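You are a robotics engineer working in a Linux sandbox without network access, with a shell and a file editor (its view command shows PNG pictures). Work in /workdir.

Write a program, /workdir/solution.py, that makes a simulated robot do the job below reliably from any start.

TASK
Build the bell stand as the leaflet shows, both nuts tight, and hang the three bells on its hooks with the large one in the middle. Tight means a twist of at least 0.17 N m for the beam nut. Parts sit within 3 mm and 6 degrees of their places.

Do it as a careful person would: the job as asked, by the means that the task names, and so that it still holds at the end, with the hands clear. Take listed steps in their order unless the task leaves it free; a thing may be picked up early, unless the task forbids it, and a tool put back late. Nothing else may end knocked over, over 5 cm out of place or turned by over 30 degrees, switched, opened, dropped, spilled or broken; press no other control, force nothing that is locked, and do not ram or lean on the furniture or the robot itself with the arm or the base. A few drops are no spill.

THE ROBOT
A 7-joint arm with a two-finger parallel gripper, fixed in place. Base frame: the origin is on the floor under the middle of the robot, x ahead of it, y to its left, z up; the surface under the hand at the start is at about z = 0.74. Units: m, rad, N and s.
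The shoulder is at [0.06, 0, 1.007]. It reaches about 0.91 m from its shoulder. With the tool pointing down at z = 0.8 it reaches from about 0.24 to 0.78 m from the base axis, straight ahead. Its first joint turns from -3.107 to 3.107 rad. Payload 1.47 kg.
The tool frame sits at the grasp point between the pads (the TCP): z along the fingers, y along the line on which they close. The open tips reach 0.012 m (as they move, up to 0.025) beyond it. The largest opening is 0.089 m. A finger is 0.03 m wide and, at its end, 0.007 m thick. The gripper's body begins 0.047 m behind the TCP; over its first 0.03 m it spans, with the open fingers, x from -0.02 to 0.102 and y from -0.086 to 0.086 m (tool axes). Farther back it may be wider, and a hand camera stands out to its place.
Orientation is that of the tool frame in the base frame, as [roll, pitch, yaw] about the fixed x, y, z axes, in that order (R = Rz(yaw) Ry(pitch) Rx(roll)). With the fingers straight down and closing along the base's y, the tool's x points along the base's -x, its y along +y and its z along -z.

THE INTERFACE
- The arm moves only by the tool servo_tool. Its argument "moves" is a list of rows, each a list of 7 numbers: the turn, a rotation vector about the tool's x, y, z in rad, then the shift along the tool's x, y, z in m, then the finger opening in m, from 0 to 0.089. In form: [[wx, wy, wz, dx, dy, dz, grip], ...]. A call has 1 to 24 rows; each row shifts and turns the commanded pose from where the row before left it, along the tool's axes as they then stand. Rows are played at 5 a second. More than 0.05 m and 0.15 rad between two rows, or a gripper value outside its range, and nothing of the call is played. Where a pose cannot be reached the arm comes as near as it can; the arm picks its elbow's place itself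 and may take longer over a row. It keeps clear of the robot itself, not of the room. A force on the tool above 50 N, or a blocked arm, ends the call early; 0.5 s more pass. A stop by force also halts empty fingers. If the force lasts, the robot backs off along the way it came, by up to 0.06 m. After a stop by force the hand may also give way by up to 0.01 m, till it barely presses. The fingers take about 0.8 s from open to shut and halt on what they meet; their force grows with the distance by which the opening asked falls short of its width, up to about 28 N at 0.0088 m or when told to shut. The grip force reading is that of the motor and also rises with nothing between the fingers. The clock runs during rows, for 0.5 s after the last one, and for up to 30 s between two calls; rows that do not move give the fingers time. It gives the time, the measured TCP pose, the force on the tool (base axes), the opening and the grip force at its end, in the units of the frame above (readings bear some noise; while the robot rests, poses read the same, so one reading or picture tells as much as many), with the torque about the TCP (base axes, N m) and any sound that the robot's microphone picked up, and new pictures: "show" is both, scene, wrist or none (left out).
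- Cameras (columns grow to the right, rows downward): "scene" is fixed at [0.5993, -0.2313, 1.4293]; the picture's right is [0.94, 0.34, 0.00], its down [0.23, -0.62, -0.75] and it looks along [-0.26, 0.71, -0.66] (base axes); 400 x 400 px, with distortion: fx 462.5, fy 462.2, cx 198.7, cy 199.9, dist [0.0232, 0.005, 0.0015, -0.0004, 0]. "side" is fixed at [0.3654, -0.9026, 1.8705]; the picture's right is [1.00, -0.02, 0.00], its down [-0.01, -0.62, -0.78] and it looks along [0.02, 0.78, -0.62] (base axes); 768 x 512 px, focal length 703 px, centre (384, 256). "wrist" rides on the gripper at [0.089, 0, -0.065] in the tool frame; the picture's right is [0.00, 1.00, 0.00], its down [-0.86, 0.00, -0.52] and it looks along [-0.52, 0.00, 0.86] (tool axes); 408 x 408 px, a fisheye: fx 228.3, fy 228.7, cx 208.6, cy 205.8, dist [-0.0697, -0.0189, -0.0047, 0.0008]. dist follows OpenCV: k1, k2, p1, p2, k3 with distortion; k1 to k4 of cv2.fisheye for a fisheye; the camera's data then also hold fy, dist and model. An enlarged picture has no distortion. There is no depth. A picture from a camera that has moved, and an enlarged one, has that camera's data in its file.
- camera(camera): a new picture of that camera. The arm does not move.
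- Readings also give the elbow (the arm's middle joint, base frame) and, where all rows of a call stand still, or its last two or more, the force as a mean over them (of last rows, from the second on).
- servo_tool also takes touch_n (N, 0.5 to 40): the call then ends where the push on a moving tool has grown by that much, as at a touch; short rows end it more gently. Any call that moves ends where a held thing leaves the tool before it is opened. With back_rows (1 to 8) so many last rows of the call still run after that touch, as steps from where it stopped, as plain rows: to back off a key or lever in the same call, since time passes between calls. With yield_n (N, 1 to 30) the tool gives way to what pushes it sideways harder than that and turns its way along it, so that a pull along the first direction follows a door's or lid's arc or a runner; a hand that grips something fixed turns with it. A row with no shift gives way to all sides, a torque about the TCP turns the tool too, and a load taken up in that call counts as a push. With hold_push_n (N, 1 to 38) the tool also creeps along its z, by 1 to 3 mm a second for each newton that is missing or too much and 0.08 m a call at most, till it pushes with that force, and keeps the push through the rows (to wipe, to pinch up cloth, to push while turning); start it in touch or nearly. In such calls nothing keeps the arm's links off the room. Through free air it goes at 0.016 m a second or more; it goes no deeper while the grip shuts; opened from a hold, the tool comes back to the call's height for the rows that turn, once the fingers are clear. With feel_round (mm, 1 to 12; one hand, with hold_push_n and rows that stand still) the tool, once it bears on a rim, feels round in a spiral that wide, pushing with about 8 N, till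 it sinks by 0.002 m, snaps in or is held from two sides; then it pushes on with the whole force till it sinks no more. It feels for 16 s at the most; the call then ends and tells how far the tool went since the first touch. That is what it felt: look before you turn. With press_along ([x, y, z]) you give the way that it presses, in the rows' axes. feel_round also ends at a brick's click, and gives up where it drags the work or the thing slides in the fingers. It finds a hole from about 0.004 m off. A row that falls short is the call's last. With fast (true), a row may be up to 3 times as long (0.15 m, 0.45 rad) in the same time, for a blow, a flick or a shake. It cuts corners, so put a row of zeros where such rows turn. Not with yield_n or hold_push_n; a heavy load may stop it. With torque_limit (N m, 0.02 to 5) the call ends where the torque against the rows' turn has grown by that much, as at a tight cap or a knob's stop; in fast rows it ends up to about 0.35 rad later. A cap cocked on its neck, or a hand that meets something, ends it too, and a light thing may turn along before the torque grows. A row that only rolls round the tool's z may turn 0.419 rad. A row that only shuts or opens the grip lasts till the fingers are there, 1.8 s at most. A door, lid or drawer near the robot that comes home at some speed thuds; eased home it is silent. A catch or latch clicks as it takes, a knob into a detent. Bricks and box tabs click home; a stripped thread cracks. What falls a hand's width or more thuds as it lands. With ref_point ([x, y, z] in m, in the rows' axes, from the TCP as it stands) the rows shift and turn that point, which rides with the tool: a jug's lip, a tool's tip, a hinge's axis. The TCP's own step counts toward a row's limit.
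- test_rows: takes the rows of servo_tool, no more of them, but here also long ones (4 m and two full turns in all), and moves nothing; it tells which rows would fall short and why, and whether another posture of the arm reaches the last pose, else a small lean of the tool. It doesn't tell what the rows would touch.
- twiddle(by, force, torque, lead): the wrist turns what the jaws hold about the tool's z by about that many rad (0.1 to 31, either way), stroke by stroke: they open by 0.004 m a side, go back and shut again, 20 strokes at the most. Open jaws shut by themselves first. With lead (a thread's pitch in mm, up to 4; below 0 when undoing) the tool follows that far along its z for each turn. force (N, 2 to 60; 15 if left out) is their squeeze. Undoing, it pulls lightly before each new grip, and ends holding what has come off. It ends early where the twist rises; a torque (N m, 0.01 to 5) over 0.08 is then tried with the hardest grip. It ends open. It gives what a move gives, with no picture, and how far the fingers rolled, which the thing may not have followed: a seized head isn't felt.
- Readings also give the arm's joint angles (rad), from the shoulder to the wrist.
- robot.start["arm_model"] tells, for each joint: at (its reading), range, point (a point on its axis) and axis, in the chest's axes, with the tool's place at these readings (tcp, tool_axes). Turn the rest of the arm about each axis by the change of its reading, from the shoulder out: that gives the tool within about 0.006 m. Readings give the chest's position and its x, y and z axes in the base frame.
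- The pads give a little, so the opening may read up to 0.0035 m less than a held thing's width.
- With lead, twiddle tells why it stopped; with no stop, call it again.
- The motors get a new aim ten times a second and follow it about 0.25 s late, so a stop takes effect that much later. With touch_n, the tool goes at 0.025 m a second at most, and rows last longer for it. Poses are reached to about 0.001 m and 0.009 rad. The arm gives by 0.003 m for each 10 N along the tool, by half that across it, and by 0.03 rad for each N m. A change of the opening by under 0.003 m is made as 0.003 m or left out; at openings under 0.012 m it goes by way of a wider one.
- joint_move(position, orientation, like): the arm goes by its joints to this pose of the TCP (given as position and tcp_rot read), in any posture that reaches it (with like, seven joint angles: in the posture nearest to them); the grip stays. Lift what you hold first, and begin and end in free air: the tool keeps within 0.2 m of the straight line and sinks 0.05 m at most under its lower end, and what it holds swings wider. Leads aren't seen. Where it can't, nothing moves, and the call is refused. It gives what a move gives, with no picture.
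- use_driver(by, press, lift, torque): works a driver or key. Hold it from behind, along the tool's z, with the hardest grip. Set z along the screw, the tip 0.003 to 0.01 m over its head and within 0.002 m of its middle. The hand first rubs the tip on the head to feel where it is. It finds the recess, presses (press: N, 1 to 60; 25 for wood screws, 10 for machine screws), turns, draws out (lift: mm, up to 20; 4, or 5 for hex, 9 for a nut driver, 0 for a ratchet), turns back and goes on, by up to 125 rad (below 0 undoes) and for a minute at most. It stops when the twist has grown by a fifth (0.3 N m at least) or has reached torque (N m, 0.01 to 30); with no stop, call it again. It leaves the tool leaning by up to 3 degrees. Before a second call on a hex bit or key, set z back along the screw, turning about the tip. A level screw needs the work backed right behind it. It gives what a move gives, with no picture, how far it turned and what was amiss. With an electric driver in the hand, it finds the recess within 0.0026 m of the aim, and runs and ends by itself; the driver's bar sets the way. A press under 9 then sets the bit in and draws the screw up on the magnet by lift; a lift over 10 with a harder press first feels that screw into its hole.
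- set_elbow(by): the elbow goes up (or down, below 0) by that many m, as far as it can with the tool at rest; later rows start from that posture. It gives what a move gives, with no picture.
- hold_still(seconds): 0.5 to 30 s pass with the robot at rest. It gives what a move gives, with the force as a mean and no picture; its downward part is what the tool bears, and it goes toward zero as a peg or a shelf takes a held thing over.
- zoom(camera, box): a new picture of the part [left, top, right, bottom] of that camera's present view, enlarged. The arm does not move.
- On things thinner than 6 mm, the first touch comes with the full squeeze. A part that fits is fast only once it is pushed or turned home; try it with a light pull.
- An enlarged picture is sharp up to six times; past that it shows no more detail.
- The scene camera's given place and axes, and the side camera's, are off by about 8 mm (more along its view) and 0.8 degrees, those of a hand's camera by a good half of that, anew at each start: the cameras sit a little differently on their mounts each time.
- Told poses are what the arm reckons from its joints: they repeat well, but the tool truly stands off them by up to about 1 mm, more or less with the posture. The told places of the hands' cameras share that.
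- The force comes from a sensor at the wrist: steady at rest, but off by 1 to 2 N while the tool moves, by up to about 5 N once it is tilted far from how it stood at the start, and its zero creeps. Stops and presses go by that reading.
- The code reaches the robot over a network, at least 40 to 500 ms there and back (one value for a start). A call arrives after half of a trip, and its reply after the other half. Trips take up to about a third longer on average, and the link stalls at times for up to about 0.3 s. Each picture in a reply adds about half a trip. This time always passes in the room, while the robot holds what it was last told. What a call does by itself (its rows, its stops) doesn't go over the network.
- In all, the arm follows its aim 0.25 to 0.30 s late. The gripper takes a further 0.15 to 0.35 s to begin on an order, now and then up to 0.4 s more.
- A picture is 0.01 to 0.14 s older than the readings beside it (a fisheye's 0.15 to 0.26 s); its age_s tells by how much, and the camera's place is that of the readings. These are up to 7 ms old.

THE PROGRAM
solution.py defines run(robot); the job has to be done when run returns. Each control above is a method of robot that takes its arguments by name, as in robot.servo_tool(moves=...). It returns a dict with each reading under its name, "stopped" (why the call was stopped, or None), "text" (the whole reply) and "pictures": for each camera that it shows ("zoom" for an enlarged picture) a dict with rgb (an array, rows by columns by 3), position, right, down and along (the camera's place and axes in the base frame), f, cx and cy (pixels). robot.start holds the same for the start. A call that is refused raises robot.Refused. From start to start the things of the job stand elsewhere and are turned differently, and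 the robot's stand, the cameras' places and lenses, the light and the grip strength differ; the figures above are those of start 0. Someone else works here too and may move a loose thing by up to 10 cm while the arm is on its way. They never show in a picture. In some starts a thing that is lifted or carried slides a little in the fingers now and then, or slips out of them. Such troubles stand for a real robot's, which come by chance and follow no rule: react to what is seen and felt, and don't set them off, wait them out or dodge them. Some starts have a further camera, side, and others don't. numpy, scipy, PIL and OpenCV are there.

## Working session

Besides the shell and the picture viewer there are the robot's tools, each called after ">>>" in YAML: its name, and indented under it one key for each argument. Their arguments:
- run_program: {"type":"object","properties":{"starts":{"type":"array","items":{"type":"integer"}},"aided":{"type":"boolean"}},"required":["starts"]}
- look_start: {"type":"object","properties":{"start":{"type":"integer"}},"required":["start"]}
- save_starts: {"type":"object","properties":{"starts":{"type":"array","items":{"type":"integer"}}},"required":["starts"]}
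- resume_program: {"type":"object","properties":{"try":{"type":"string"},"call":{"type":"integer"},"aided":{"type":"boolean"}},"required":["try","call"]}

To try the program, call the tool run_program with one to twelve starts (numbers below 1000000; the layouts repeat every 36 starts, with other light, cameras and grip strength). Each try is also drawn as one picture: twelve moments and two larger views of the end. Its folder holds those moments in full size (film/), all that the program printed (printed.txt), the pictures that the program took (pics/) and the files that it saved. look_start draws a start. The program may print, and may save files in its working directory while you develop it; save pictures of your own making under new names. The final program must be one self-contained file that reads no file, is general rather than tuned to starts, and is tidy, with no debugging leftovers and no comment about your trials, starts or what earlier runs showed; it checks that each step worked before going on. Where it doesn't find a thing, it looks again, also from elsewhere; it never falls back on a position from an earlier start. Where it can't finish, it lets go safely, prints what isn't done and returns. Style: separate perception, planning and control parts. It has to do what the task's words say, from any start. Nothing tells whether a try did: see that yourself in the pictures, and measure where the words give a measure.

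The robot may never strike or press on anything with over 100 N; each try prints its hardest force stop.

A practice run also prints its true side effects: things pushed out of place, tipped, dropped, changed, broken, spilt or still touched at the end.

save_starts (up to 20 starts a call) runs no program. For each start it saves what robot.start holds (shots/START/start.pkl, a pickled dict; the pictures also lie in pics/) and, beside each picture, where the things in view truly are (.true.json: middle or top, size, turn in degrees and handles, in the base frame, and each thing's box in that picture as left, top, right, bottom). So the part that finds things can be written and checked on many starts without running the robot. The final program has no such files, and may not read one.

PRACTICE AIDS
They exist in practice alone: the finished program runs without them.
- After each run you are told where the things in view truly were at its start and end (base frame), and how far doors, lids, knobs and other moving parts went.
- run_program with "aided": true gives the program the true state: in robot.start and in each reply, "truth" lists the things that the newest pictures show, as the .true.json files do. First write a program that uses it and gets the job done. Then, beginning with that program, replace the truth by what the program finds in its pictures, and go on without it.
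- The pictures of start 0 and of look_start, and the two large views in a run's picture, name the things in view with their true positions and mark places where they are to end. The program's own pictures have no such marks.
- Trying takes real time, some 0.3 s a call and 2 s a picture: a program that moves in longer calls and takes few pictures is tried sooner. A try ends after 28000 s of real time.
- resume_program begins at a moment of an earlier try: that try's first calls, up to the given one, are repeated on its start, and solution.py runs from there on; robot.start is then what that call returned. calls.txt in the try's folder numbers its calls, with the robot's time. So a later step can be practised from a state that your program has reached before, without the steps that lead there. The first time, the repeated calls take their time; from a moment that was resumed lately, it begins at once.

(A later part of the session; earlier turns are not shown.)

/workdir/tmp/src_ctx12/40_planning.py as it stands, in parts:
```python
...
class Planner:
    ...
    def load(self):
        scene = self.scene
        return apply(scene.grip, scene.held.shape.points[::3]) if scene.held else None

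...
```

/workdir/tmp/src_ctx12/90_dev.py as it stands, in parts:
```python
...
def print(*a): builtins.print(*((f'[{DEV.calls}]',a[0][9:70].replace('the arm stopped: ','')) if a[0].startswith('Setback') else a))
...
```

```bash
cd /workdir && python3 tools/build.py dev && sed -n 1,420p src/40_planning.py
```

```text
2835 lines
# ======================================================================================
# Planning
# ======================================================================================

Grasp = namedtuple("Grasp", "grip width opening cost drag")  # grip: the part in the tool frame
Move = namedtuple("Move", "grasp goal seat cost")  # with no seat, the goal is on the table
# Where the shut fingers start, how they go on, and from how high they come down to the start.
Nudge = namedtuple("Nudge", "tool way pressing rise", defaults=[0.0])

BACK_OFF = shift(-0.07 * Z)  # from a grasp to where the hand comes in from and leaves to
LIFT = shift(0.02 * Z)
TRAVEL_ROOM = 15 * MM
CAMERA = np.array([0.089, 0, -0.065])
# From so many degrees of tip a part rights itself when it is let go.
SAFE_TIP = {"pillar": 0, "beam": 36, "nut": 12, "small bell": 24, "large bell": 24}
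NUT_OPENING, RING_OPENING = 39 * MM, 40 * MM
NUT_GRIP = shift((fingertip(25 * MM) + 2.5 * MM) * Z) @ spin(np.pi * Y)  # upright, on the tool's axis


def in_steps(postures):
    """The postures after the first, with more between them where a joint has far to go."""
    longest = np.array([1.2, 1, 1, 1, 1.6, 1.6, 2.4])
    return [posture for a, b in zip(postures, postures[1:])
            for posture in np.linspace(a, b, int((np.abs(b - a) / longest).max()) + 2)[1:]]


def box_gap(points, boxes):
    """The least distance between points and boxes, up to 5 cm; below 0, how deep one is inside."""
    points = points[((points > boxes.min((0, 1)) - 0.05) & (points < boxes.max((0, 1)) + 0.05)).all(1)]
    outside = np.maximum(boxes[:, 0] - points[:, None], points[:, None] - boxes[:, 1])
    gap = np.sqrt((outside.clip(0) ** 2).sum(2).min(initial=0.05 ** 2))
    return gap if gap > 0 else outside.max(2).min()


def table_room(tools, opening, table):
    """For each tool pose, the room to spare between the hand and the table."""
    heights = tools[:, 2, :3] @ hand_points(opening)[:128].T + tools[:, 2, 3:] - table
    return np.minimum(heights[:, :16].min(1) - 1 * MM, heights[:, 96:].min(1) - 5 * MM)


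MAP_CELL, MAP_HALF = 5 * MM, 220
MAP = np.moveaxis(np.mgrid[-MAP_HALF:MAP_HALF + 1, -MAP_HALF:MAP_HALF + 1, :1][..., 0], 0, -1) * MAP_CELL


def map_cells(points):
    """The indices of points in a map of the table."""
    cells = np.round(points[..., :2] / MAP_CELL).astype(int).clip(-MAP_HALF, MAP_HALF) + MAP_HALF
    return cells[..., 0], cells[..., 1]


class Room:
    """How much room the robot and its load have, beyond the least gap that each thing needs."""

    def __init__(self, scene, arm, without=None):
        self.arm, self.table, self.leaflet = arm, scene.table, leaflet_solid(scene.leaflet)
        self.leaflet_pose, self.wall, self.ground = scene.leaflet, inverse(scene.wall)[0], scene.ground
        self.stand, self.loose = (
            cKDTree(np.vstack([part.points for part in group if part is not without] + [-Z]))
            for group in (scene.stand(), scene.loose()))

    def heights(self):
        """A map of how high things stand over the table."""
        local = apply(inverse(self.leaflet_pose), MAP)
        under = (np.abs(local[..., 1]) < LEAFLET_WIDTH / 2) & (local[..., 0] < LEAFLET_DEPTH)
        heights = under * np.clip(local[..., 0] / LEAFLET_LEAN, 0, 1) * LEAFLET_HEIGHT
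        points = np.vstack([self.stand.data, self.loose.data])
        np.maximum.at(heights, map_cells(points), points[:, 2] - self.table)
        return np.where(MAP @ self.wall[:3] + self.wall[3] > 0, 1.0, heights)

    def inland(self):
        """A map of how far the table is known to reach round each point."""
        return 0.02 - self.ground.distance(MAP + self.table * Z)

    def free_map(self):
        free = (self.inland > 0) & (self.heights < 1 * MM)
        inside, outside = (cv2.distanceTransform(np.uint8(mask), cv2.DIST_L2, 5) for mask in (free, ~free))
        return (inside - outside) * MAP_CELL

    def free_round(self, points):
        """How far the bare table reaches round each point; below 0, how far off it is."""
        return self.free_map[map_cells(points)]

    def fixtures(self, points, radii=0.0):
        to_wall = -(points @ self.wall[:3] + self.wall[3])
        return (np.minimum(self.leaflet.distance(points), to_wall) - radii).min() - 6 * MM

    def for_load(self, points, seating=False):
        trees = [self.loose] if seating else [self.loose, self.stand]
        gap = min(tree.query(points, distance_upper_bound=0.05)[0].min() for tree in trees)
        return min(gap - 4 * MM, self.fixtures(points))

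    def along(self, tools, joints, opening, load=None, seating=False, least=-2 * MM):
        """The least room at some tool poses, or the first that is under least.

        The load is points in the tool frame.
        """
        room = table_room(tools, opening, self.table).min()
        if room < least:
            return room
        room, boxes = 0.03, hand_boxes(opening)
        spheres, radii = self.arm.links(joints)
        for tool, centres in zip(tools, spheres):
            room = min(room, self.fixtures(apply(tool, hand_points(opening))),
                       self.fixtures(centres, radii), (centres[:, 2] - radii).min() - self.table)
            for tree, gap in ((self.stand, 1 * MM), (self.loose, 3 * MM)):
                room = min(room, box_gap(apply(inverse(tool), tree.data), boxes) - gap,
                           (tree.query(centres, distance_upper_bound=0.12)[0] - radii).min() - gap)
            if load is not None:
                room = min(room, self.for_load(apply(tool, load), seating))
            if room < least:
                break
        return room

    def through(self, stops, opening, load=None, seating=False):
        """The least room on straight ways through some tool poses; below 0 if out of reach."""
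        tools = np.array(list(straight_way(stops, 15 * MM, 0.12)))
        joints, strain = self.arm.solve(tools)
        if not np.isfinite(strain).all() or np.abs(np.diff(joints, axis=0)).max(initial=0) > 0.5:
            return -1.0
        return self.along(tools, joints, opening, load, seating)


def pad_on(point, bearing, lean, width, depth, aside=0.0):
    """The tool with a point between its pads, so deep behind their tips and aside along x."""
    return hand_pose(point, bearing, lean) @ shift([-aside, 0, depth - fingertip(width)])


def standing_grasps(part):
    """(tool, width, cost, drag) for a part that stands on its foot."""
    kind, yaw = part.kind, azimuth(part.pose[:3, 0])
    all_round, both_ways = np.arange(0, 360, 15) * DEG, (yaw, yaw + np.pi)
    if kind == "pillar":
        head = apply(part.pose, 0.101 * Z)
        for bearing, lean in itertools.product(all_round, np.array([0, 15, 30, 45, 60]) * DEG):
            yield pad_on(head, bearing, lean, 19 * MM, 25 * MM), 19 * MM, 2 * lean, False
    elif kind == "nut":
        for bearing in all_round:
            yield hand_pose(part.pose[:3, 3], bearing) @ shift(-NUT_GRIP[:3, 3]), 25 * MM, 0, False
        for bearing, lean in itertools.product(all_round, np.array([25, 45]) * DEG):
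            tool = hand_pose(part.pose[:3, 3], bearing, lean)
            yield rest_tips(tool, 25 * MM, part.bottom), 25 * MM, 2, False
    elif kind in BELLS:
        ring, depth = apply(part.pose, RING_HEIGHT[kind] * Z), (14 if kind == BELLS[0] else 10) * MM
        for bearing, lean in itertools.product(both_ways, np.array([-20, -10, 10, 20, 35]) * DEG):
            tool = pad_on(ring, bearing + np.pi / 2, lean, 26 * MM, depth, 2 * MM * np.sign(lean))
            yield tool, 26 * MM, 2 * abs(lean), False
    elif kind == "beam":
        for bearing, lean in itertools.product(both_ways, np.array([0, 15, 30, 45, 55]) * DEG):
            tool = rest_tips(hand_pose(part.pose[:3, 3], bearing, lean), 4 * MM, part.pose[2, 3] + 10.5 * MM)
            yield tool, 4 * MM, 3 * lean, False
            for x in (-85 * MM, 85 * MM):
                tool = hand_pose(apply(part.pose, x * X), bearing, lean)
                yield rest_tips(tool, 18 * MM, part.bottom), 18 * MM, 1 + lean, True
            for x in (-HOOK_SPACING, 0, HOOK_SPACING):
                tool = hand_pose(apply(part.pose, [x, -35 * MM, 0]), bearing + np.pi / 2, lean)
                yield rest_tips(tool, 5 * MM, part.bottom), 5 * MM, 2 + lean + 10 * abs(x), True


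def rest_tips(tool, width, floor):
    """Shift a tool so that its pads are over where its TCP was, their tips just above a floor."""
    tips = np.array([(x, 0, fingertip(width)) for x in (-15 * MM, 15 * MM)]) @ tool[:3, :3].T
    low = tips[tips[:, 2].argmin()]
    anchor = tips.mean(0) + min(1, 2.5 * np.hypot(*tool[:2, 2])) * (low - tips.mean(0))
    return shift([-anchor[0], -anchor[1], floor + 1.5 * MM - tool[2, 3] - low[2]]) @ tool


def between_pads(points, tool, width, rim=0.0):
    """The tool's y of those points that the pads would close on, leaving out a rim of the pads."""
    x, y, z = apply(inverse(tool), points).T
    return y[(np.abs(x) < 15 * MM - rim) & (np.abs(y) < OPEN / 2) & (z < fingertip(width) - rim)]


WAISTS = {"pillar": [(0, 45, 21), (0, 68, 19), (0, 22, 21), (0, 95, 19)],  # y, z and width
          "beam": [(-22, 3, 5)], "nut": [(0, 11, 25)],
          "small bell": [(0, 18, 29)], "large bell": [(0, 22, 38)]}


def lying_grasps(part):
    """(tool, width, cost, drag) for a part on its side: across a waist or a hook, or end to end."""
    axis, points = part.pose[:3, 2], part.points
    toward_foot = azimuth(-axis)
    for rank, (y, z, width) in enumerate(np.array(WAISTS[part.kind]) * MM):
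        waist, tip = apply(part.pose, [0, y, z]), fingertip(width)
        floor = max(part.bottom, waist[2] - width / 2 - 3 * MM)
        for way, lean in itertools.product((0, np.pi), np.array([-30, -15, 0, 15, 30, 45, 60]) * DEG):
            tool = rest_tips(hand_pose(waist, toward_foot + way, lean), width, floor)
            corners = apply(inverse(part.pose) @ tool, [(x * MM, 0, tip) for x in (-15, 15)])
            if tool[:3, 2] @ axis < -0.1 and part.kind != "beam":  # keep the fingertips off its foot
                tool = shift(max(2 * MM - corners[:, 2].min(), 0) * unit(axis * (1, 1, 0))) @ tool
            for along in np.outer([0, 3, 6, 9], MM * unit(axis * (1, 1, 0))):  # and off its flare
                moved = shift(along) @ tool
                if (apply(inverse(moved), [waist, waist + 5.5 * MM * axis])[:, 2].min() < tip - 2 * MM
                        and np.ptp(between_pads(points, moved, width, -1 * MM)) < width + 4 * MM):
                    yield moved, width + 2 * MM * along.any(), 1.5 * rank + abs(lean), False
                    break
    if part.kind == "nut":
        for way, skew, lean in itertools.product((-90, 90), (0, -20, 20), (0, 20, 35, 50)):
            tool = hand_pose(part.centre, toward_foot + (way + skew) * DEG, lean * DEG)
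            yield rest_tips(tool, 34 * MM, part.bottom), 34 * MM, 2 + (lean + 4 * abs(skew)) * DEG, True


def rough_grasps(part):
    """(tool, width, cost, drag) round the middle of a part from any side, to get it into the open."""
    points, leans = part.points, np.array([-32, -18, 0, 20, 40, 55, 68]) * DEG
    middle = apply(part.pose, part.shape.points.mean(0))
    for bearing, lean, rise in itertools.product(np.arange(0, 360, 15) * DEG, leans, (0, 12 * MM)):
        tool = hand_pose(middle + 4 * MM * np.sin(lean) * heading(bearing), bearing, lean)
        lowered = rest_tips(tool, 0.03, part.bottom + rise)
        whole, inner = (between_pads(points, lowered, 0.03, rim) for rim in (0, 3 * MM))
        if len(inner) and np.ptp(inner) > (width := np.ptp(whole)) - 2 * MM and width < 0.07:
            tool = rest_tips(tool @ shift((whole.min() + width / 2) * Y), width, part.bottom + rise)
            yield from ((tool, width, 60 * width + abs(lean) + drag, drag) for drag in (False, True))


def leverage(part, way):
    """The spots at which a part can be pushed one way, and what share of the push its points follow.

    The beam can also be swung round by an end.
    """
    local = part.shape.points[::3]
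    yield part.points.mean(0), np.ones((len(local), 1))
    if part.kind == "beam" and abs(part.pose[:3, 0] @ way) < 0.6:
        for end in (-1, 1):
            yield apply(part.pose, end * 90 * MM * X), (end * local[:, :1] + 50 * MM) / (140 * MM)


def pushes(part, spot, way):
    """Nudges with a fingertip behind a spot of a part, the hand upright, leaning or on its side."""
    points, ahead, boxes = part.points[::3], unit(way), hand_boxes(0.0)
    tips = box_corners(boxes[[0, 5]]).reshape(-1, 3)
    tips = tips[tips[:, 2] > fingertip(0) - 1 * MM]
    low, high = (bound(boxes[[0, 1, 5, 6]], axis=(0, 1)) for bound in (np.min, np.max))
    attitudes = [spin(lean * DEG * Y) for lean in (0, -30, 30, 45, 60)]
    attitudes += [spin(lean * DEG * Y) @ spin(roll * DEG * Z) for lean in (35, 55) for roll in (90, -90)]
    for turn, attitude, rise in itertools.product(range(0, 360, 30), attitudes, (0, 12 * MM)):
        tool = hand_pose(spot, azimuth(way) + turn * DEG) @ attitude
        corners = apply(tool, tips)
        lowest = corners[corners[:, 2] < corners[:, 2].min() + 1 * MM].mean(0)
        tool = shift([*(spot - lowest)[:2], part.bottom + rise + 3 * MM - lowest[2]]) @ tool
        swept = apply(inverse(tool), points + np.arange(60, 0, -3)[:, None, None] * MM * ahead)
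        gaps = np.maximum(low - swept, swept - high).max(2).min(1)
        behind = 60 * MM - 3 * MM * np.argmax(gaps < 3 * MM) + 3 * MM
        tool = shift(-behind * ahead) @ tool
        if gaps.min() < -2 * MM and box_gap(apply(inverse(tool), points), boxes) > 2 * MM:
            yield Nudge(tool, way + 3 * MM * ahead, False)


def rolls(part, way):
    """Nudges that roll a lying part under the fingertips, which it crosses at half their speed."""
    distance, axis = np.linalg.norm(way), part.pose[:3, 2]
    if part.upright or distance > 0.021 or abs(axis @ way) > 0.1 * distance:
        return
    for along, turn in itertools.product(np.array([0, -0.3, 0.3]) * part.shape.radius, (0, np.pi)):
        tool = hand_pose(part.centre + along * axis - (distance - 11 * MM) * unit(way), azimuth(way) + turn)
        under = np.abs(apply(inverse(tool), part.points)[:, :2]) < (15 * MM, 7 * MM)
        tool[2, 3] = part.points[under.all(1), 2].max(initial=0) + fingertip(0) + 3 * MM
        yield Nudge(tool, 2 * way, True)


class Planner:
    """Finds the moves that bring a part to its seat, and ways for the arm between them."""

    def __init__(self, scene, arm):
        self.scene, self.arm = scene, arm
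        self.attempt = None  # the tool pose that is being tried
        self.shunned = deque(maxlen=8)  # the latest of those that led nowhere
        self.random = np.random.default_rng(0)

    def shun_attempt(self):
        if self.attempt is not None:
            self.shunned.append(self.attempt)
        self.attempt = None

    def solve(self, tools):
        """Postures and costs for tool poses. One failure makes a pose dearer, two rule it out."""
        postures, strains = self.arm.solve(tools)
        failures = [sum(near(shunned, tool, 0.02, 20 * DEG) for shunned in self.shunned) for tool in tools]
        return postures, strains + np.take([0, 1.5, np.inf], np.array(failures, int), mode="clip")

    def next_move(self, parts, seats, joints):
        """The part to take next and the first move of its shortest route to a seat, or None."""
        for count in (1, 2, 3):
            found = []
            for part in parts:
                room = Room(self.scene, self.arm, part)
                grasps = self.grasps(part, joints)
                fitting = [seat for seat in seats if seat.kind == part.kind]
                move = self.route(part, grasps, fitting, count, room)
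                if move:
                    found.append((part, move))
            if found:
                return min(found, key=lambda entry: entry[1].cost)
        for part in parts:
            grasps = self.grasps(part, joints) + self.grasps(part, joints, rough_grasps)
            if move := self.route(part, grasps, [], 3, Room(self.scene, self.arm, part)):
                return part, move
        return None

    def onward(self, grasp, seats, direct):
        """The best move for the held part as it lies in the hand; if not direct, to the table."""
        part, room = self.scene.held, Room(self.scene, self.arm)
        for count, ahead in [(1, seats)] * direct + [(2, seats), (3, seats), (2, []), (3, [])]:
            move = self.route(part, [grasp], ahead, count, room)
            if move:
                return move
        raise Trouble(f"no place was found for the {part.kind}")

    def grasps(self, part, joints=None, family=None):
        """The grasps on a part that are in reach, the easiest first."""
        options = list((family or (standing_grasps if part.upright else lying_grasps))(part))
        postures, strains = self.solve([option[0] for option in options])
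        if joints is not None:
            strains += 0.4 * np.abs(postures - joints).max(1)
        grasps = [Grasp(inverse(tool) @ part.pose, width, round(width + 14 * MM, 3), cost + strain, drag)
                  for (tool, width, cost, drag), strain in zip(options, strains) if strain < np.inf]
        return sorted(grasps, key=lambda grasp: grasp.cost)

    def route(self, part, grasps, seats, count, room, wanted=4):
        """The first move of a route of so many moves to one of the seats, or None."""
        moves, looks_ahead = [], 60 if wanted > 1 else 6
        for grasp in grasps:
            if len(moves) == wanted or looks_ahead <= 0 or any(move.cost < grasp.cost for move in moves):
                break
            if count == 1:
                options = self.seat_moves(part, grasp, seats, room)
                if not options:
                    continue
            elif (rest := self.rest_for(part, grasp, count == 2, not seats)) is None:
                continue
            spare = 0.03 if part is self.scene.held else self.pick_room(part, grasp, room)
            if spare < 0:
                continue
            for move in (options if count == 1 else self.table_moves(part, grasp, rest, room))[:30]:
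                least = min(spare, self.place_room(part, move, room))
                if least < 0:
                    continue
                cost = move.cost + 1.5 * max(1 - least / (12 * MM), 0)
                if count > 1 and seats:
                    there, looks_ahead = Part(part.kind, self.at_rest(move.goal)), looks_ahead - 1
                    later = self.route(there, self.grasps(there), seats, count - 1, room, 1)
                    if later is None and looks_ahead > 0:
                        continue
                    if later is None:
                        break
                    cost += later.cost
                moves.append(move._replace(cost=cost))
                break
        return min(moves, key=lambda move: move.cost, default=None)

    def at_rest(self, pose):
        """Where a part settles that is let go on the table."""
        if pose[2, 2] < np.cos(40 * DEG):
            return pose
        return frame(tipped(pose, 0)[:3, :3], [*pose[:2, 3], self.scene.table])

    def ranked(self, grasp, goals, seats, costs):
        """Moves to those goals that are in reach, the cheapest first."""
        costs = grasp.cost + np.array(costs) + self.solve(np.array(goals) @ inverse(grasp.grip))[1]
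        return [Move(grasp, goals[k], seats[k], costs[k]) for k in np.argsort(costs) if costs[k] < np.inf]

    def seat_moves(self, part, grasp, seats, room):
        """Moves to the seats, in each way that the part fits them."""
        coaxial = (grasp.grip[2, 2] < -np.cos(4 * DEG) and np.linalg.norm(grasp.grip[:2, 3]) < 3 * MM
                   and grasp.width > 23 * MM)
        from_above, by_crest = grasp.grip[2, 2] < -np.cos(52 * DEG), abs(grasp.grip[1, 1]) > 0.9
        suits = {"nut": coaxial, "pillar": from_above, "beam": by_crest}.get(part.kind, True)
        if grasp.drag or not suits or not seats:
            return []
        turns = np.arange(0, 360, 15 if part.kind in ("pillar", "nut") else 180) * DEG
        options = [(self.scene.seat_pose(seat) @ spin(turn * Z), seat) for seat in seats for turn in turns]
        goals, seats = zip(*options)
        costs = [self.hook_cost(goal, room) if part.kind == "beam" else 0.0 for goal in goals]
        return self.ranked(grasp, goals, seats, costs)

    def hook_cost(self, beam, room):
        """How hard it will be to get at the hooks of a beam that is put on this way round."""
        stops = [hand_pose(apply(beam, ring + x * X), azimuth(beam[:3, 1]) + way, lean)
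                 for x in (-HOOK_SPACING, HOOK_SPACING) for way, lean in ((0, 0.2), (np.pi, -0.2))
                 for ring in RING_PATH[[0, -1]]]
        strains = self.arm.solve(stops)[1]
        cramped = [room.fixtures(apply(stop, hand_points(0.04))) < 0.02 for stop in stops]
        worst = (strains + 3 * np.array(cramped)).reshape(2, 2, 2).max(2).min(1).max()
        return 2 * min(worst, 10) + 0.5 * (beam[:3, 1] @ self.scene.leaflet[:3, 0] < 0)

    def rest_for(self, part, grasp, stand_up, anyhow):
        """The pose over the origin in which a grasp can set a part down, or None.

        If that has to be done anyhow, it may stay askew or be let go a little above the table.
        """
        start, as_it_is = part.pose, [part.tip]
        if part.tip > 170 * DEG and part is not self.scene.held:  # on its head, it has to be laid down
            tool = start @ inverse(grasp.grip)
            start, as_it_is = spin(-np.sign(tool[2, 0]) * 20 * DEG * tool[:3, 1]) @ start, []
        if grasp.drag:
            tips = as_it_is if part.upright or not stand_up else []
        elif stand_up or part.upright:
            tips = np.arange(0, SAFE_TIP[part.kind] + 1, 12) * DEG
        else:
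            tips = [part.shape.tips[1]] + as_it_is * anyhow
        for tip in tips:
            rest = Part(part.kind, tipped(start, tip))
            pose = shift([*-rest.centre[:2], self.scene.table - rest.bottom]) @ rest.pose
            lack = -min(table_room((pose @ inverse(grasp.grip))[None], opening, self.scene.table)[0]
                        for opening in (round(grasp.width, 3), grasp.opening))
            if lack < 0.03 * anyhow:
                return shift(max(lack + 0.1 * MM, 0) * Z) @ pose
        return None

    def table_moves(self, part, grasp, rest, room):
        """Moves that set a part down on the bare table: for each turn, to a few spots."""
        steps = np.arange(-14, 15) * 0.025
        spots = part.centre * (1, 1, 0) + np.array(list(itertools.product(steps, steps, [0])))
        spots = spots[room.free_round(spots) > 0.02]
        reach = np.linalg.norm((spots - self.arm.shoulder)[:, :2], axis=1)
        spot_costs = (np.linalg.norm((spots - part.centre)[:, :2], axis=1) * (8 if grasp.drag else 3)
                      + 15 * np.maximum(np.abs(reach - 0.53) - 0.11, 0))
        rested = Part(part.kind, rest)
```

>>> run_program:
  starts: [33,34,35]
  aided: true

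```text
start 33: the program ran to its end; ended at 1422 s after 681 calls; force stops 0; side effects: none; picture: runs/042_start33/film.png
truly, at the start (base frame, m): bell stand base middle [0.432, 0.294, 0.813], turned -44.0 degrees; hook beam middle [0.259, 0.523, 0.762], turned -42.0 degrees; brass pillar middle [0.334, 0.591, 0.792], turned -6.0 degrees; brass pillar middle [0.168, 0.375, 0.792], turned -119.0 degrees; small bell middle [0.542, 0.134, 0.77], turned 143.0 degrees; large bell middle [0.346, 0.16, 0.775], turned 81.0 degrees; small bell middle [0.533, 0.001, 0.77], turned 103.0 degrees; beam nut middle [0.317, 0.273, 0.752], turned 25.0 degrees; beam nut middle [0.174, 0.458, 0.752], turned 87.0 degrees; bell stand leaflet middle [0.614, 0.34, 0.873], turned -44.0 degrees
truly, at the end (base frame, m): bell stand base middle [0.431, 0.293, 0.813], turned -44.0 degrees; hook beam middle [0.42, 0.282, 0.89], turned -45.0 degrees; brass pillar middle [0.5, 0.227, 0.816], turned 157.0 degrees; brass pillar middle [0.363, 0.36, 0.816], turned -30.0 degrees; small bell middle [0.373, 0.313, 0.847], turned 136.0 degrees; large bell middle [0.413, 0.275, 0.842], turned 136.0 degrees; small bell middle [0.451, 0.235, 0.847], turned 136.0 degrees; beam nut middle [0.499, 0.227, 0.894], turned -69.0 degrees; beam nut middle [0.363, 0.36, 0.894], turned -162.0 degrees; bell stand leaflet middle [0.614, 0.34, 0.873], turned -44.0 degrees
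[72] stopped in row 10: the held thing left the t
[102] ex pillar 0.87 [167, 22, 52] 0
[434] the nut has left the hand.
[466] ex nut 0.91 [190, -98, 17] 0
[588] stopped in row 4: the held thing left the to
[619] ex large bell 0.97 [-7, 71, 36] 0
The stand is built and the bells hang.

start 34: the program ran to its end; ended at 570 s after 243 calls; force stops 0; side effects: none; picture: runs/042_start34/film.png
truly, at the start (base frame, m): bell stand base middle [0.293, 0.53, 0.813], turned -47.0 degrees; hook beam middle [0.038, 0.736, 0.762], turned -33.0 degrees; brass pillar middle [0.129, 0.484, 0.792], turned -54.0 degrees; brass pillar middle [0.057, 0.573, 0.792], turned -110.0 degrees; small bell middle [0.44, 0.399, 0.77], turned 145.0 degrees; large bell middle [0.335, 0.343, 0.775], turned -7.0 degrees; small bell middle [0.238, 0.418, 0.77], turned -83.0 degrees; beam nut middle [-0.01, 0.637, 0.752], turned -30.0 degrees; beam nut middle [0.273, 0.821, 0.752], turned 62.0 degrees; bell stand leaflet middle [0.448, 0.604, 0.873], turned -45.0 degrees
truly, at the end (base frame, m): bell stand base middle [0.293, 0.53, 0.813], turned -47.0 degrees; hook beam middle [0.282, 0.519, 0.89], turned -47.0 degrees; brass pillar middle [0.358, 0.46, 0.816], turned 154.0 degrees; brass pillar middle [0.228, 0.599, 0.816], turned -126.0 degrees; small bell middle [0.44, 0.399, 0.77], turned 145.0 degrees; large bell middle [0.335, 0.343, 0.775], turned -7.0 degrees; small bell middle [0.238, 0.418, 0.77], turned -83.0 degrees; beam nut middle [0.358, 0.46, 0.894], turned 22.0 degrees; beam nut middle [0.273, 0.821, 0.752], turned 62.0 degrees; bell stand leaflet middle [0.448, 0.604, 0.873], turned -45.0 degrees
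nudge None
[228] no way was found to move the nut.
[241] ex nut 0.98 [227, -184, 12] 93
nudge None
[241] no way was found to move the nut.
Not done: the second nut, the large bell, the first small bell, the second small bell.

start 35: the program ran to its end; ended at 1295 s after 469 calls; force stops 0; side effects: none; picture: runs/042_start35/film.png
truly, at the start (base frame, m): bell stand base middle [0.321, 0.367, 0.813], turned -99.0 degrees; hook beam middle [0.283, 0.713, 0.762], turned -163.0 degrees; brass pillar middle [0.135, 0.441, 0.792], turned 8.0 degrees; brass pillar middle [0.123, 0.548, 0.792], turned 174.0 degrees; small bell middle [0.612, 0.201, 0.77], turned -113.0 degrees; large bell middle [0.472, 0.176, 0.775], turned -131.0 degrees; small bell middle [0.495, 0.284, 0.77], turned -40.0 degrees; beam nut middle [0.224, 0.569, 0.752], turned -128.0 degrees; beam nut middle [0.04, 0.587, 0.752], turned -73.0 degrees; bell stand leaflet middle [0.558, 0.484, 0.873], turned -44.0 degrees
truly, at the end (base frame, m): bell stand base middle [0.321, 0.367, 0.813], turned -100.0 degrees; hook beam middle [0.305, 0.37, 0.89], turned -100.0 degrees; brass pillar middle [0.305, 0.273, 0.816], turned 74.0 degrees; brass pillar middle [0.337, 0.461, 0.816], turned -166.0 degrees; small bell middle [0.285, 0.318, 0.847], turned -100.0 degrees; large bell middle [0.294, 0.372, 0.842], turned -100.0 degrees; small bell middle [0.303, 0.426, 0.847], turned 80.0 degrees; beam nut middle [0.337, 0.46, 0.894], turned 142.0 degrees; beam nut middle [0.305, 0.273, 0.894], turned -18.0 degrees; bell stand leaflet middle [0.558, 0.484, 0.873], turned -44.0 degrees
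[158] stopped in row 12: the held thing left the t
[189] ex nut 0.98 [204, 131, 10] 122
The stand is built and the bells hang.
```

```bash
cd /workdir; sed -n 420,720p src/40_planning.py
```

```text
        rested = Part(part.kind, rest)
        askew = min(abs(rested.tip - tip) for tip in part.shape.tips[:2])
        rest_cost = (askew > 2 * DEG) * (1 + 2 * askew) + 100 * (rested.bottom - self.scene.table)
        goals, costs = [], []
        for turn in (np.arange(-60, 61, 15) if grasp.drag else np.arange(-180, 180, 30)) * DEG:
            turned = spin(turn * Z) @ rest
            free = room.free_round(spots[:, None] + apply(turned, part.shape.points[::12])).min(1)
            total = np.where(free > 0.014, spot_costs + 2.5 * np.maximum(1 - free / 0.07, 0), np.inf)
            for _ in range(4):
                if total.min(initial=np.inf) < np.inf:
                    best = total.argmin()
                    goals.append(shift(spots[best]) @ turned)
                    costs.append(total[best] + rest_cost + 0.15 * abs(turn))
                    total += 1.5 * (np.linalg.norm(spots - spots[best], axis=1) < 0.1)
                    total[best] = np.inf
        return self.ranked(grasp, goals, [None] * len(goals), costs) if goals else []

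    def pick_room(self, part, grasp, room):
        """The least room while the hand comes in to a grasp and lifts the part."""
        if box_gap(apply(grasp.grip, part.shape.points), hand_boxes(grasp.opening)) < 1 * MM:
            return -1.0
        tool = part.pose @ inverse(grasp.grip)
        return room.through([tool @ BACK_OFF, tool] + ([] if grasp.drag else [LIFT @ tool]), grasp.opening)

    def way_to_goal(self, part, move):
        """The tool's poses on the last stretch of a move."""
        tool = move.goal @ inverse(move.grasp.grip)
        if move.grasp.drag:
            start = shift(1 * MM * Z) @ part.pose @ inverse(move.grasp.grip)
            return [start, shift((start[2, 3] - tool[2, 3]) * Z) @ tool, tool]
        if move.seat:
            return [shift(offset) @ tool for offset in self.scene.way_in(move.seat)]
        return [LIFT @ tool, tool]

    def place_room(self, part, move, room):
        """The least room while the part goes to its goal and the hand leaves it."""
        grasp, stops = move.grasp, self.way_to_goal(part, move)
        load = apply(grasp.grip, part.shape.points[::3])
        width, least = round(grasp.width, 3), np.inf
        if grasp.drag:  # the part may touch something where it starts
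            share = min(0.03 / (np.linalg.norm(stops[1][:3, 3] - stops[0][:3, 3]) + 1e-6), 1)
            start, stops[0] = stops[0], blend(*stops[:2], share)
            least = room.through([start, stops[0]], width)
        least = min(least, room.through(stops, width, load, move.seat is not None))
        if least >= 0:
            least = min(least, room.through([stops[-1], stops[-1] @ BACK_OFF], grasp.opening))
        return least

    def shoves(self, part, room):
        """(spot, way) for the pushes that bring a part into the open or nearer, the best first."""
        def ease(points):
            reach = np.linalg.norm((points - self.arm.shoulder)[:, :2], axis=1).min()
            return min(room.free_round(points).mean(), 0.08) - max(reach - 0.7, 0)

        points, options = part.points[::3] + 5 * MM * Z, []
        least = min(room.for_load(points), 0) - 1 * MM
        for way in map(heading, azimuth(part.pose[:3, 2]) + np.arange(0, 360, 30) * DEG):
            for spot, shares in leverage(part, way):
                for distance in np.arange(1, 10) * 10 * MM:
                    moved = points + shares * distance * way
                    if room.for_load(moved) < least:
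                        break
                    if (gain := ease(moved) - ease(points)) > 2 * MM:
                        options.append((gain - 0.1 * distance, spot, distance * way))
        return [option[1:] for option in sorted(options, key=lambda option: -option[0])]

    def nudge(self, part):
        """How the shut fingers can bring a part further into the open, or None."""
        room, with_part = Room(self.scene, self.arm, part), Room(self.scene, self.arm)
        for spot, way in self.shoves(part, room):
            nudges = [*pushes(part, spot, way), *rolls(part, way)]
            ends = [shift(share * nudge.way) @ nudge.tool for share in (0, 1) for nudge in nudges]
            postures, strains = self.solve(ends) if nudges else ([], np.zeros(0))
            costs = strains.reshape(2, -1).sum(0)
            for k in np.argsort(costs)[:np.isfinite(costs).sum()]:
                start, end = stops = np.array(ends[k::len(nudges)])
                if room.along(stops, postures[k::len(nudges)], 0.0) < 0:
                    continue
                for rise in (np.ptp(part.points[:, 2]), 0):
                    above = shift(rise * Z) @ start
                    if (room.through([above @ BACK_OFF, above, start, end], 0.0) > 0
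                            and with_part.through([above @ BACK_OFF, above, start], 0.0) > -1.5 * MM):
                        return nudges[k]._replace(rise=rise)
        return None

    def grasp_in_seat(self, part, joints):
        """The tool's pose round the ring of a hanging bell, or in line with a nut on its rod."""
        room = Room(self.scene, self.arm, part)
        grasps = [grasp for grasp in self.grasps(part, joints)
                  if part.kind in BELLS or grasp.grip[2, 2] < -np.cos(2 * DEG)]
        for least, grasp in itertools.product((0, -2 * MM), grasps):
            if self.pick_room(part, grasp, room) > least:
                return part.pose @ inverse(grasp.grip)
        raise Trouble(f"the {part.seat.name} is out of reach")

    def viewpoints(self, point, distance, joints):
        """Poses high over the table from which the camera looks at a point, the nearest first."""
        scene, room = self.scene, Room(self.scene, self.arm)
        sight = spin(-22 * DEG * Y)[:3, 2]
        tools = np.array([hand_pose(point, bearing * DEG, lean * DEG) @ shift(-distance * sight - CAMERA)
                          for bearing in range(0, 360, 30) for lean in (-12, 5, 22, 40)])
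        sights = tools[:, :3, :3] @ sight
        too_low = np.clip(0.15 - table_room(tools, OPEN, scene.table), 0, None)
        tools[:, :3, 3] += sights * (too_low / sights[:, 2])[:, None]
        postures, strains = self.arm.solve(tools)
        costs = strains + np.abs(postures - joints).max(1)
        return [tools[k] for k in np.argsort(costs) if costs[k] < np.inf
                and all(room.along(tools[[k]], postures[[k]], opening) >= TRAVEL_ROOM
                        for opening in (OPEN, OPEN / 2, 0.0))
                and not room.leaflet.hides(apply(tools[k], CAMERA), point[None])[0]]

    def load(self):
        scene = self.scene
        return apply(scene.grip, scene.held.shape.points[::3]) if scene.held else None

    def low_way(self, start, goal, opening):
        """Tool poses that carry the load low over the table and well inside its edge, or None.

        The hand has made its turn before the last third of the way, where it may have to rise.
        """
        scene, room, load = self.scene, Room(self.scene, self.arm), self.load()
        (first, last), strains = self.arm.solve([start, goal])
        if not np.isfinite(strains).all():
            return None
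        shares = np.linspace(0, 1, 40)
        tools = self.arm.forward(first + np.outer(np.minimum(1.5 * shares, 1), last - first))[0]
        centre = apply(scene.grip, scene.held.shape.centre)
        tools[:, :3, 3] = -tools[:, :3, :3] @ centre
        cloud = np.array([apply(tool, np.vstack([load, hand_points(opening)])) for tool in tools])
        foot = cloud[:, :len(load), 2].min(1)
        wrists = tools[:, :3, 3] - 0.22 * tools[:, :3, 2] - self.arm.shoulder
        relief = cv2.dilate(1.07 * room.heights, cv2.getStructuringElement(cv2.MORPH_ELLIPSE, (7, 7)))
        a, b = apply(start, centre), apply(goal, centre)

        def course(vias):
            route = np.column_stack([np.interp(3 * shares, range(4), [a[k], *vias[:, k], b[k]])
                                     for k in range(3)])
            needs = (relief[map_cells(cloud + route[:, None])] - cloud[..., 2]).max(1)
            route[:, 2] = scene.table + 12 * MM + maximum_filter1d(needs, 3)
            return np.vstack([a, route, b])

        def risk(vias):
            route = course(vias)
            steps, route = np.linalg.norm(np.diff(route, axis=0), axis=1) + 1 * MM, route[1:-1]
            fall = route[:, 2] + foot - scene.table
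            edge = np.clip(1 - room.inland[map_cells(route)] / 0.1, 0, None)
            cramped = np.clip(1 - room.free_round(route) / 0.05, 0, None)
            beyond = np.clip(np.abs(np.linalg.norm(route + wrists, axis=1) - 0.49) - 0.19, 0, None)
            return (steps[1:] + steps[:-1]) @ (1 + fall / 0.02 * (1 + 2 * edge + cramped) + 200 * beyond)

        random, vias, options = np.random.default_rng(0), np.linspace(a, b, 4)[1:3], []
        for spread in (0.0, 0.12, 0.06, 0.03):
            tries = vias + spread * random.normal(size=(100 if spread else 1, 2, 3))
            vias = min([vias, *tries], key=risk)
            options.insert(0, vias)
        for vias in options:
            stops = [start]
            for point, tool in zip(course(vias)[1:-1], tools):
                if not near(stops[-1], shift(point) @ tool, 12 * MM, 0.07):
                    stops.append(shift(point) @ tool)
            stops.append(goal)
            if min(room.through(stops[:2], opening), room.through(stops[1:], opening, load)) > -1 * MM:
                return stops[1:]
        return None

    def escapes(self, joints):
        """Chains of postures that lead from one up and away from the table."""
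        tool = self.arm.forward(joints[None])[0][0]
        inward, raised = unit((self.arm.shoulder - tool[:3, 3]) * (1, 1, 0)), []
        for rise in (0.06, 0.12, 0.18):
            postures, strains = self.arm.solve([shift(rise * (Z + slope * inward)) @ tool
                                                for slope in (0, 0.4, 0.8, -0.4)])
            raised += list(postures[strains < np.inf][:1])
        home = self.arm.home_near(joints)
        chains = [[]] + [[posture] for posture in raised] + [[(joints + home) / 2], [home]]
        return chains + [[posture, home] for posture in raised[-1:]]

    def wriggle(self, joints, is_clear):
        """A chain of postures out of a tight place, by the highest of some random steps that is clear."""
        random, arm, chain = self.random, self.arm, [joints]
        while len(chain) < 8 and not is_clear([chain[-1], arm.home_near(joints)]):
            steps = random.normal(size=(60, 7)) * random.uniform(0.03, 0.25, (60, 1)) * (arm.HIGH > 1)
            tries = np.clip(chain[-1] + steps, arm.LOW, arm.HIGH)
            tries = tries[np.argsort(-table_room(arm.forward(tries)[0], OPEN, self.scene.table))]
            chain.append(next((posture for posture in tries if is_clear([chain[-1], posture])), chain[-1]))
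        return chain + [arm.home_near(joints)]

    def path(self, joints, tool, opening):
        """The postures through which joint moves take the tool clear to a pose."""
        postures, strains = self.arm.solve([tool])
        if strains[0] == np.inf:
            raise NoWay("a pose is out of reach")
        room, load, goal = Room(self.scene, self.arm), self.load(), postures[0]

        def room_at(postures, least=-1.0):
            tools = self.arm.forward(postures)[0]
            sinks = tools[:, 2, 3].min() < tools[[0, -1], 2, 3].min() - 0.03
            return -1.0 if sinks else room.along(tools, postures, opening, load, least=least)

        @functools.lru_cache(None)
        def room_between(a, b):
            count = int(np.abs(np.subtract(a, b)) @ (30, 35, 15, 25, 12, 12, 6)) + 2
            return room_at(np.linspace(a, b, count), min(most, 0))

        def is_clear(stops, need=3 * MM):
            return all(room_between(tuple(a), tuple(b)) >= min(need, most) for a, b in zip(stops, stops[1:]))

        most = min(room_at(joints[None]), room_at(goal[None])) - 2 * MM
        options = sorted(([joints, *out, *back[::-1], goal]
                          for out, back in itertools.product(self.escapes(joints), self.escapes(goal))),
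                         key=lambda stops: np.abs(np.diff(stops, axis=0)).sum() + len(stops))
        for need, stops in itertools.product([TRAVEL_ROOM, 8 * MM, 3 * MM], options):
            if is_clear(stops, need):
                return in_steps(stops)
        stops = self.wriggle(joints, is_clear) + self.wriggle(goal, is_clear)[::-1]
        if not is_clear(stops):
            raise NoWay("no clear path was found")
        return in_steps(stops)
```

```bash
cd /workdir && cat tools/mont.py; cat runs/041_start33/pics/005_wrist.json | head -c 700; echo; awk 'NR>=380 && NR<=560' runs/041_start33/calls.txt | awk '{printf "%s:%s:%s ", $1,int($2),substr($4,1,2)}'; echo; ls runs/041_start33/film
```

```text
import sys, cv2, numpy as np
# usage: mont.py out cols scale files...
out, cols, sc = sys.argv[1], int(sys.argv[2]), float(sys.argv[3])
ims=[cv2.imread(f) for f in sys.argv[4:]]
ims=[cv2.resize(i,None,fx=sc,fy=sc,interpolation=cv2.INTER_CUBIC if sc>1 else cv2.INTER_AREA) for i in ims]
for i,f in zip(ims,sys.argv[4:]):
    cv2.putText(i,'/'.join(f.split('/')[-3:]).replace('pics/','').replace('.png',''),(3,12),0,0.4,(0,255,255),1)
h=max(i.shape[0] for i in ims); w=max(i.shape[1] for i in ims)
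rows=(len(ims)+cols-1)//cols
M=np.zeros((rows*h,cols*w,3),np.uint8)
for k,i in enumerate(ims):
    M[k//cols*h:k//cols*h+i.shape[0],k%cols*w:k%cols*w+i.shape[1]]=i
cv2.imwrite(out,M)
{"position": [0.1054, 0.5124, 1.1807], "right": [0.996, -0.0886, -0.004], "down": [-0.0883, -0.9947, 0.053], "along": [-0.0087, -0.0526, -0.9985], "f": 228.3, "cx": 208.6, "cy": 205.8, "fy": 228.7, "dist": [-0.0697, -0.0189, -0.0047, 0.0008], "model": "fisheye", "age_s": 0.254}
380:747:jo 381:749:ho 382:749:ca 383:749:zo 384:750:se 385:753:se 386:754:se 387:756:se 388:757:ho 389:757:zo 390:762:se 391:764:se 392:766:se 393:768:se 394:770:se 395:772:se 396:774:se 397:775:ho 398:775:ca 399:775:zo 400:776:zo 401:777:se 402:779:ho 403:779:se 404:780:ho 405:782:se 406:783:ho 407:786:se 408:788:se 409:789:se 410:793:se 411:794:ho 412:794:zo 413:795:jo 414:796:ho 415:796:zo 416:797:jo 417:798:se 418:801:se 419:864:tw 420:926:tw 421:951:tw 422:951:se 423:1001:tw 424:1014:tw 425:1015:se 426:1019:se 427:1020:ho 428:1020:zo 429:1024:jo 430:1025:se 431:1026:ho 432:1026:ca 433:1026:zo 434:1027:se 435:1030:se 436:1031:se 437:1033:se 438:1034:ho 439:1034:zo 440:1037:se 441:1039:se 442:1041:se 443:1042:ho 444:1042:ca 445:1042:zo 446:1042:zo 447:1044:se 448:1045:se 449:1047:se 450:1048:se 451:1049:se 452:1050:ho 453:1051:se 454:1055:se 455:1056:ho 456:1056:zo 457:1058:jo 458:1059:jo 459:1060:ho 460:1060:ca 461:1060:zo 462:1061:se 463:1064:se 464:1066:se 465:1067:se 466:1068:ho 467:1068:zo 468:1072:se 469:1074:se 470:1075:se 471:1077:se 472:1078:ho 473:1081:se 474:1082:jo 475:1085:se 476:1086:ho 477:1086:zo 478:1088:jo 479:1091:jo 480:1092:ho 481:1092:zo 482:1094:jo 483:1095:ho 484:1095:zo 485:1098:jo 486:1101:jo 487:1104:jo 488:1105:jo 489:1106:ho 490:1106:zo 491:1119:jo 492:1121:jo 493:1122:ho 494:1122:ca 495:1124:jo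 496:1125:ho 497:1125:ca 498:1127:jo 499:1128:ho 500:1128:ca 501:1130:jo 502:1131:ho 503:1132:ca 504:1133:jo 505:1134:ho 506:1134:ca 507:1135:jo 508:1136:ho 509:1137:ca 510:1139:jo 511:1140:ho 512:1140:ca 513:1141:jo 514:1143:ho 515:1143:ca 516:1145:jo 517:1146:ho 518:1146:ca 519:1146:zo 520:1148:jo 521:1149:ho 522:1149:zo 523:1152:jo 524:1155:jo 525:1156:ho 526:1156:zo 527:1158:jo 528:1159:ho 529:1159:zo 530:1162:jo 531:1165:jo 532:1167:jo 533:1168:ho 534:1169:zo 535:1179:jo 536:1180:ho 537:1180:zo 538:1183:jo 539:1187:jo 540:1188:ho 541:1188:zo 542:1190:jo 543:1191:jo 544:1192:ho 545:1192:zo 546:1194:jo 547:1197:jo 548:1198:ho 549:1198:zo 550:1217:jo 551:1218:ho 552:1218:zo 553:1221:jo 554:1223:jo 555:1225:ho 556:1225:zo 557:1227:jo 558:1230:jo 559:1233:jo 560:1234:jo 
00_0s.png
01_41s.png
02_93s.png
03_138s.png
04_194s.png
05_299s.png
06_542s.png
07_865s.png
08_1055s.png
09_1249s.png
10_1594s.png
11_1812s.png
```

```bash
cd /workdir && ls runs/041_start33/pics/*.png | awk -F/ '{print $NF}' | awk -F_ '$1>=456 && $1<=560' | tr '\n' ' '; P=runs/041_start33/pics; python3 tools/mont.py tmp/m.png 5 0.8 $(ls $P/*.png | awk -F/ '{split($NF,a,"_"); if (a[1]>=456 && a[1]<=519) print}')
```

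```text
459_zoom.png 462_zoom.png 478_zoom.png 482_wrist.png 483_zoom.png 489_zoom.png 494_wrist.png 495_zoom.png 496_zoom.png 507_zoom.png 511_wrist.png 512_zoom.png 518_zoom.png 528_zoom.png 532_zoom.png 535_zoom.png 541_zoom.png 546_wrist.png 549_wrist.png 552_wrist.png 555_wrist.png 558_wrist.png 
```

View /workdir/tmp/m.png

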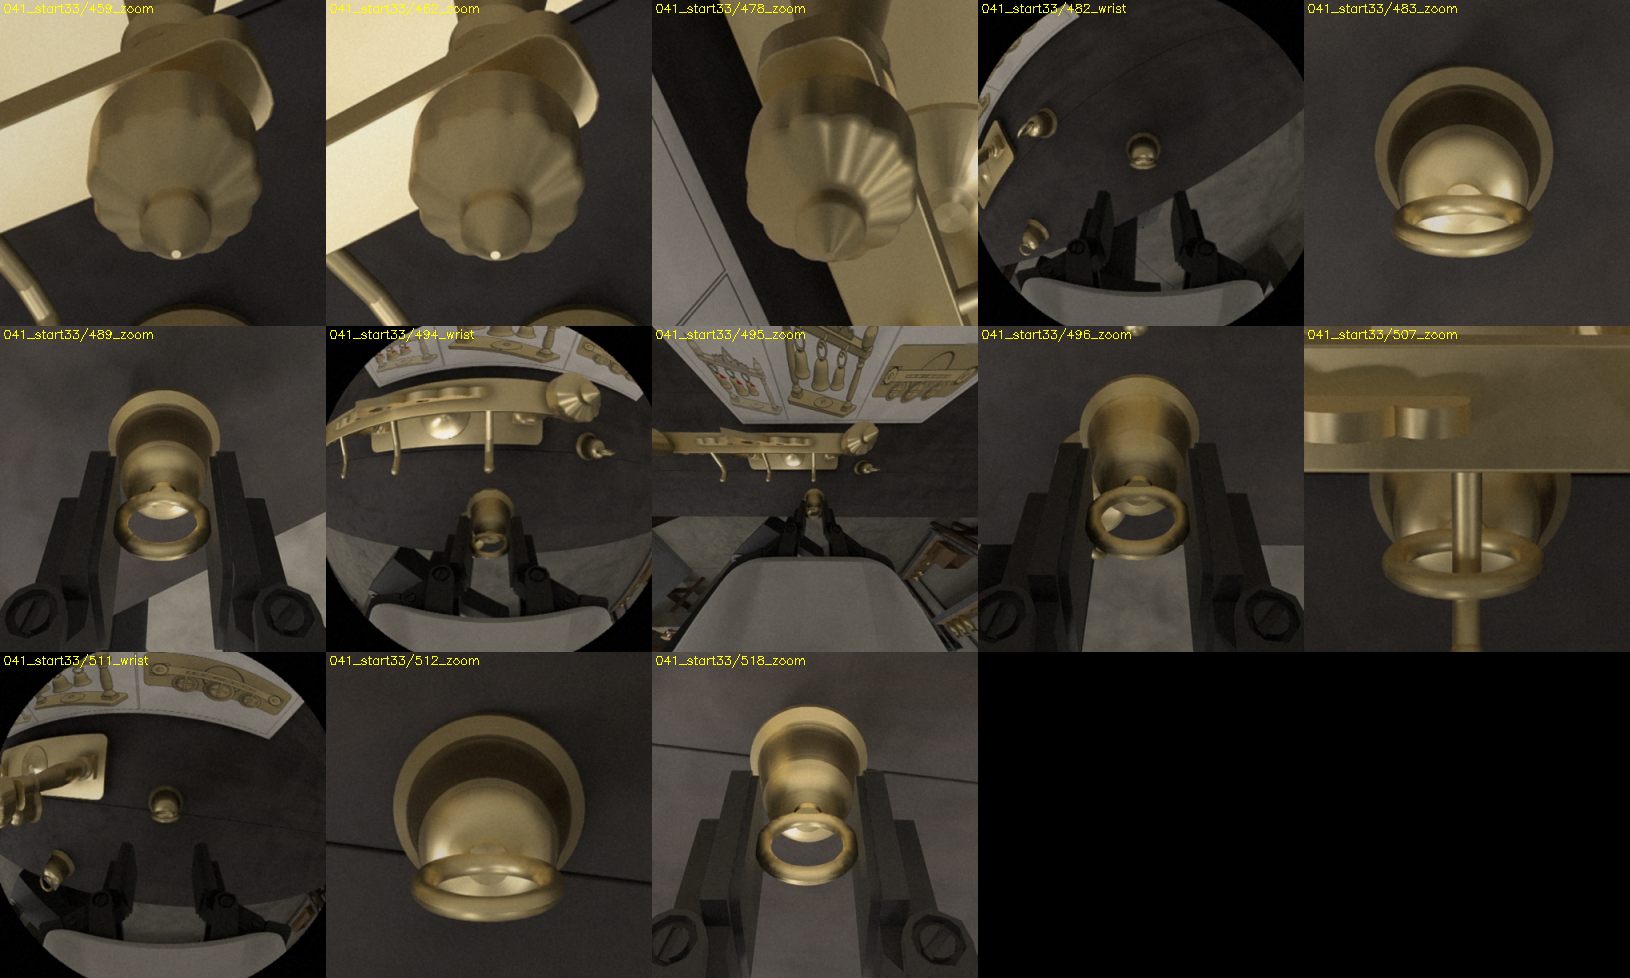

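```bash
cd /workdir && P=runs/041_start33/pics; python3 tools/mont.py tmp/m.png 5 0.7 $(ls $P/*.png | awk -F/ '{split($NF,a,"_"); if (a[1]>=528 && a[1]<=585) print}'); python3 - <<'E'
import json,glob
for f in sorted(glob.glob('/workdir/runs/041_start33/pics/*.json')):
    n=int(f.split('/')[-1].split('_')[0])
    if 489<=n<=545: j=json.load(open(f)); print(n,j['position'],j['along'])
E
```

```text
489 [0.6011, 0.0163, 0.897] [-0.3503, -0.0793, -0.9333]
494 [0.4579, 0.2413, 0.9659] [-0.2507, -0.2572, -0.9333]
495 [0.4579, 0.2413, 0.9659] [-0.2506, -0.2572, -0.9333]
496 [0.458, 0.2413, 0.966] [-0.2506, -0.2572, -0.9334]
507 [0.4911, 0.2762, 1.0234] [-0.2504, -0.2575, -0.9333]
511 [0.5764, 0.18, 0.9451] [-0.2185, -0.2832, -0.9338]
512 [0.5765, 0.18, 0.9451] [-0.2185, -0.2832, -0.9338]
518 [0.5837, 0.1883, 0.8969] [-0.2193, -0.2829, -0.9338]
528 [0.3722, 0.3413, 1.0548] [-0.2207, -0.3766, -0.8997]
532 [0.2477, 0.1265, 1.0174] [0.3425, 0.5902, -0.731]
535 [0.2824, 0.351, 1.0518] [0.077, -0.1338, -0.988]
541 [0.4121, 0.2212, 1.0514] [-0.1333, 0.0788, -0.988]
```

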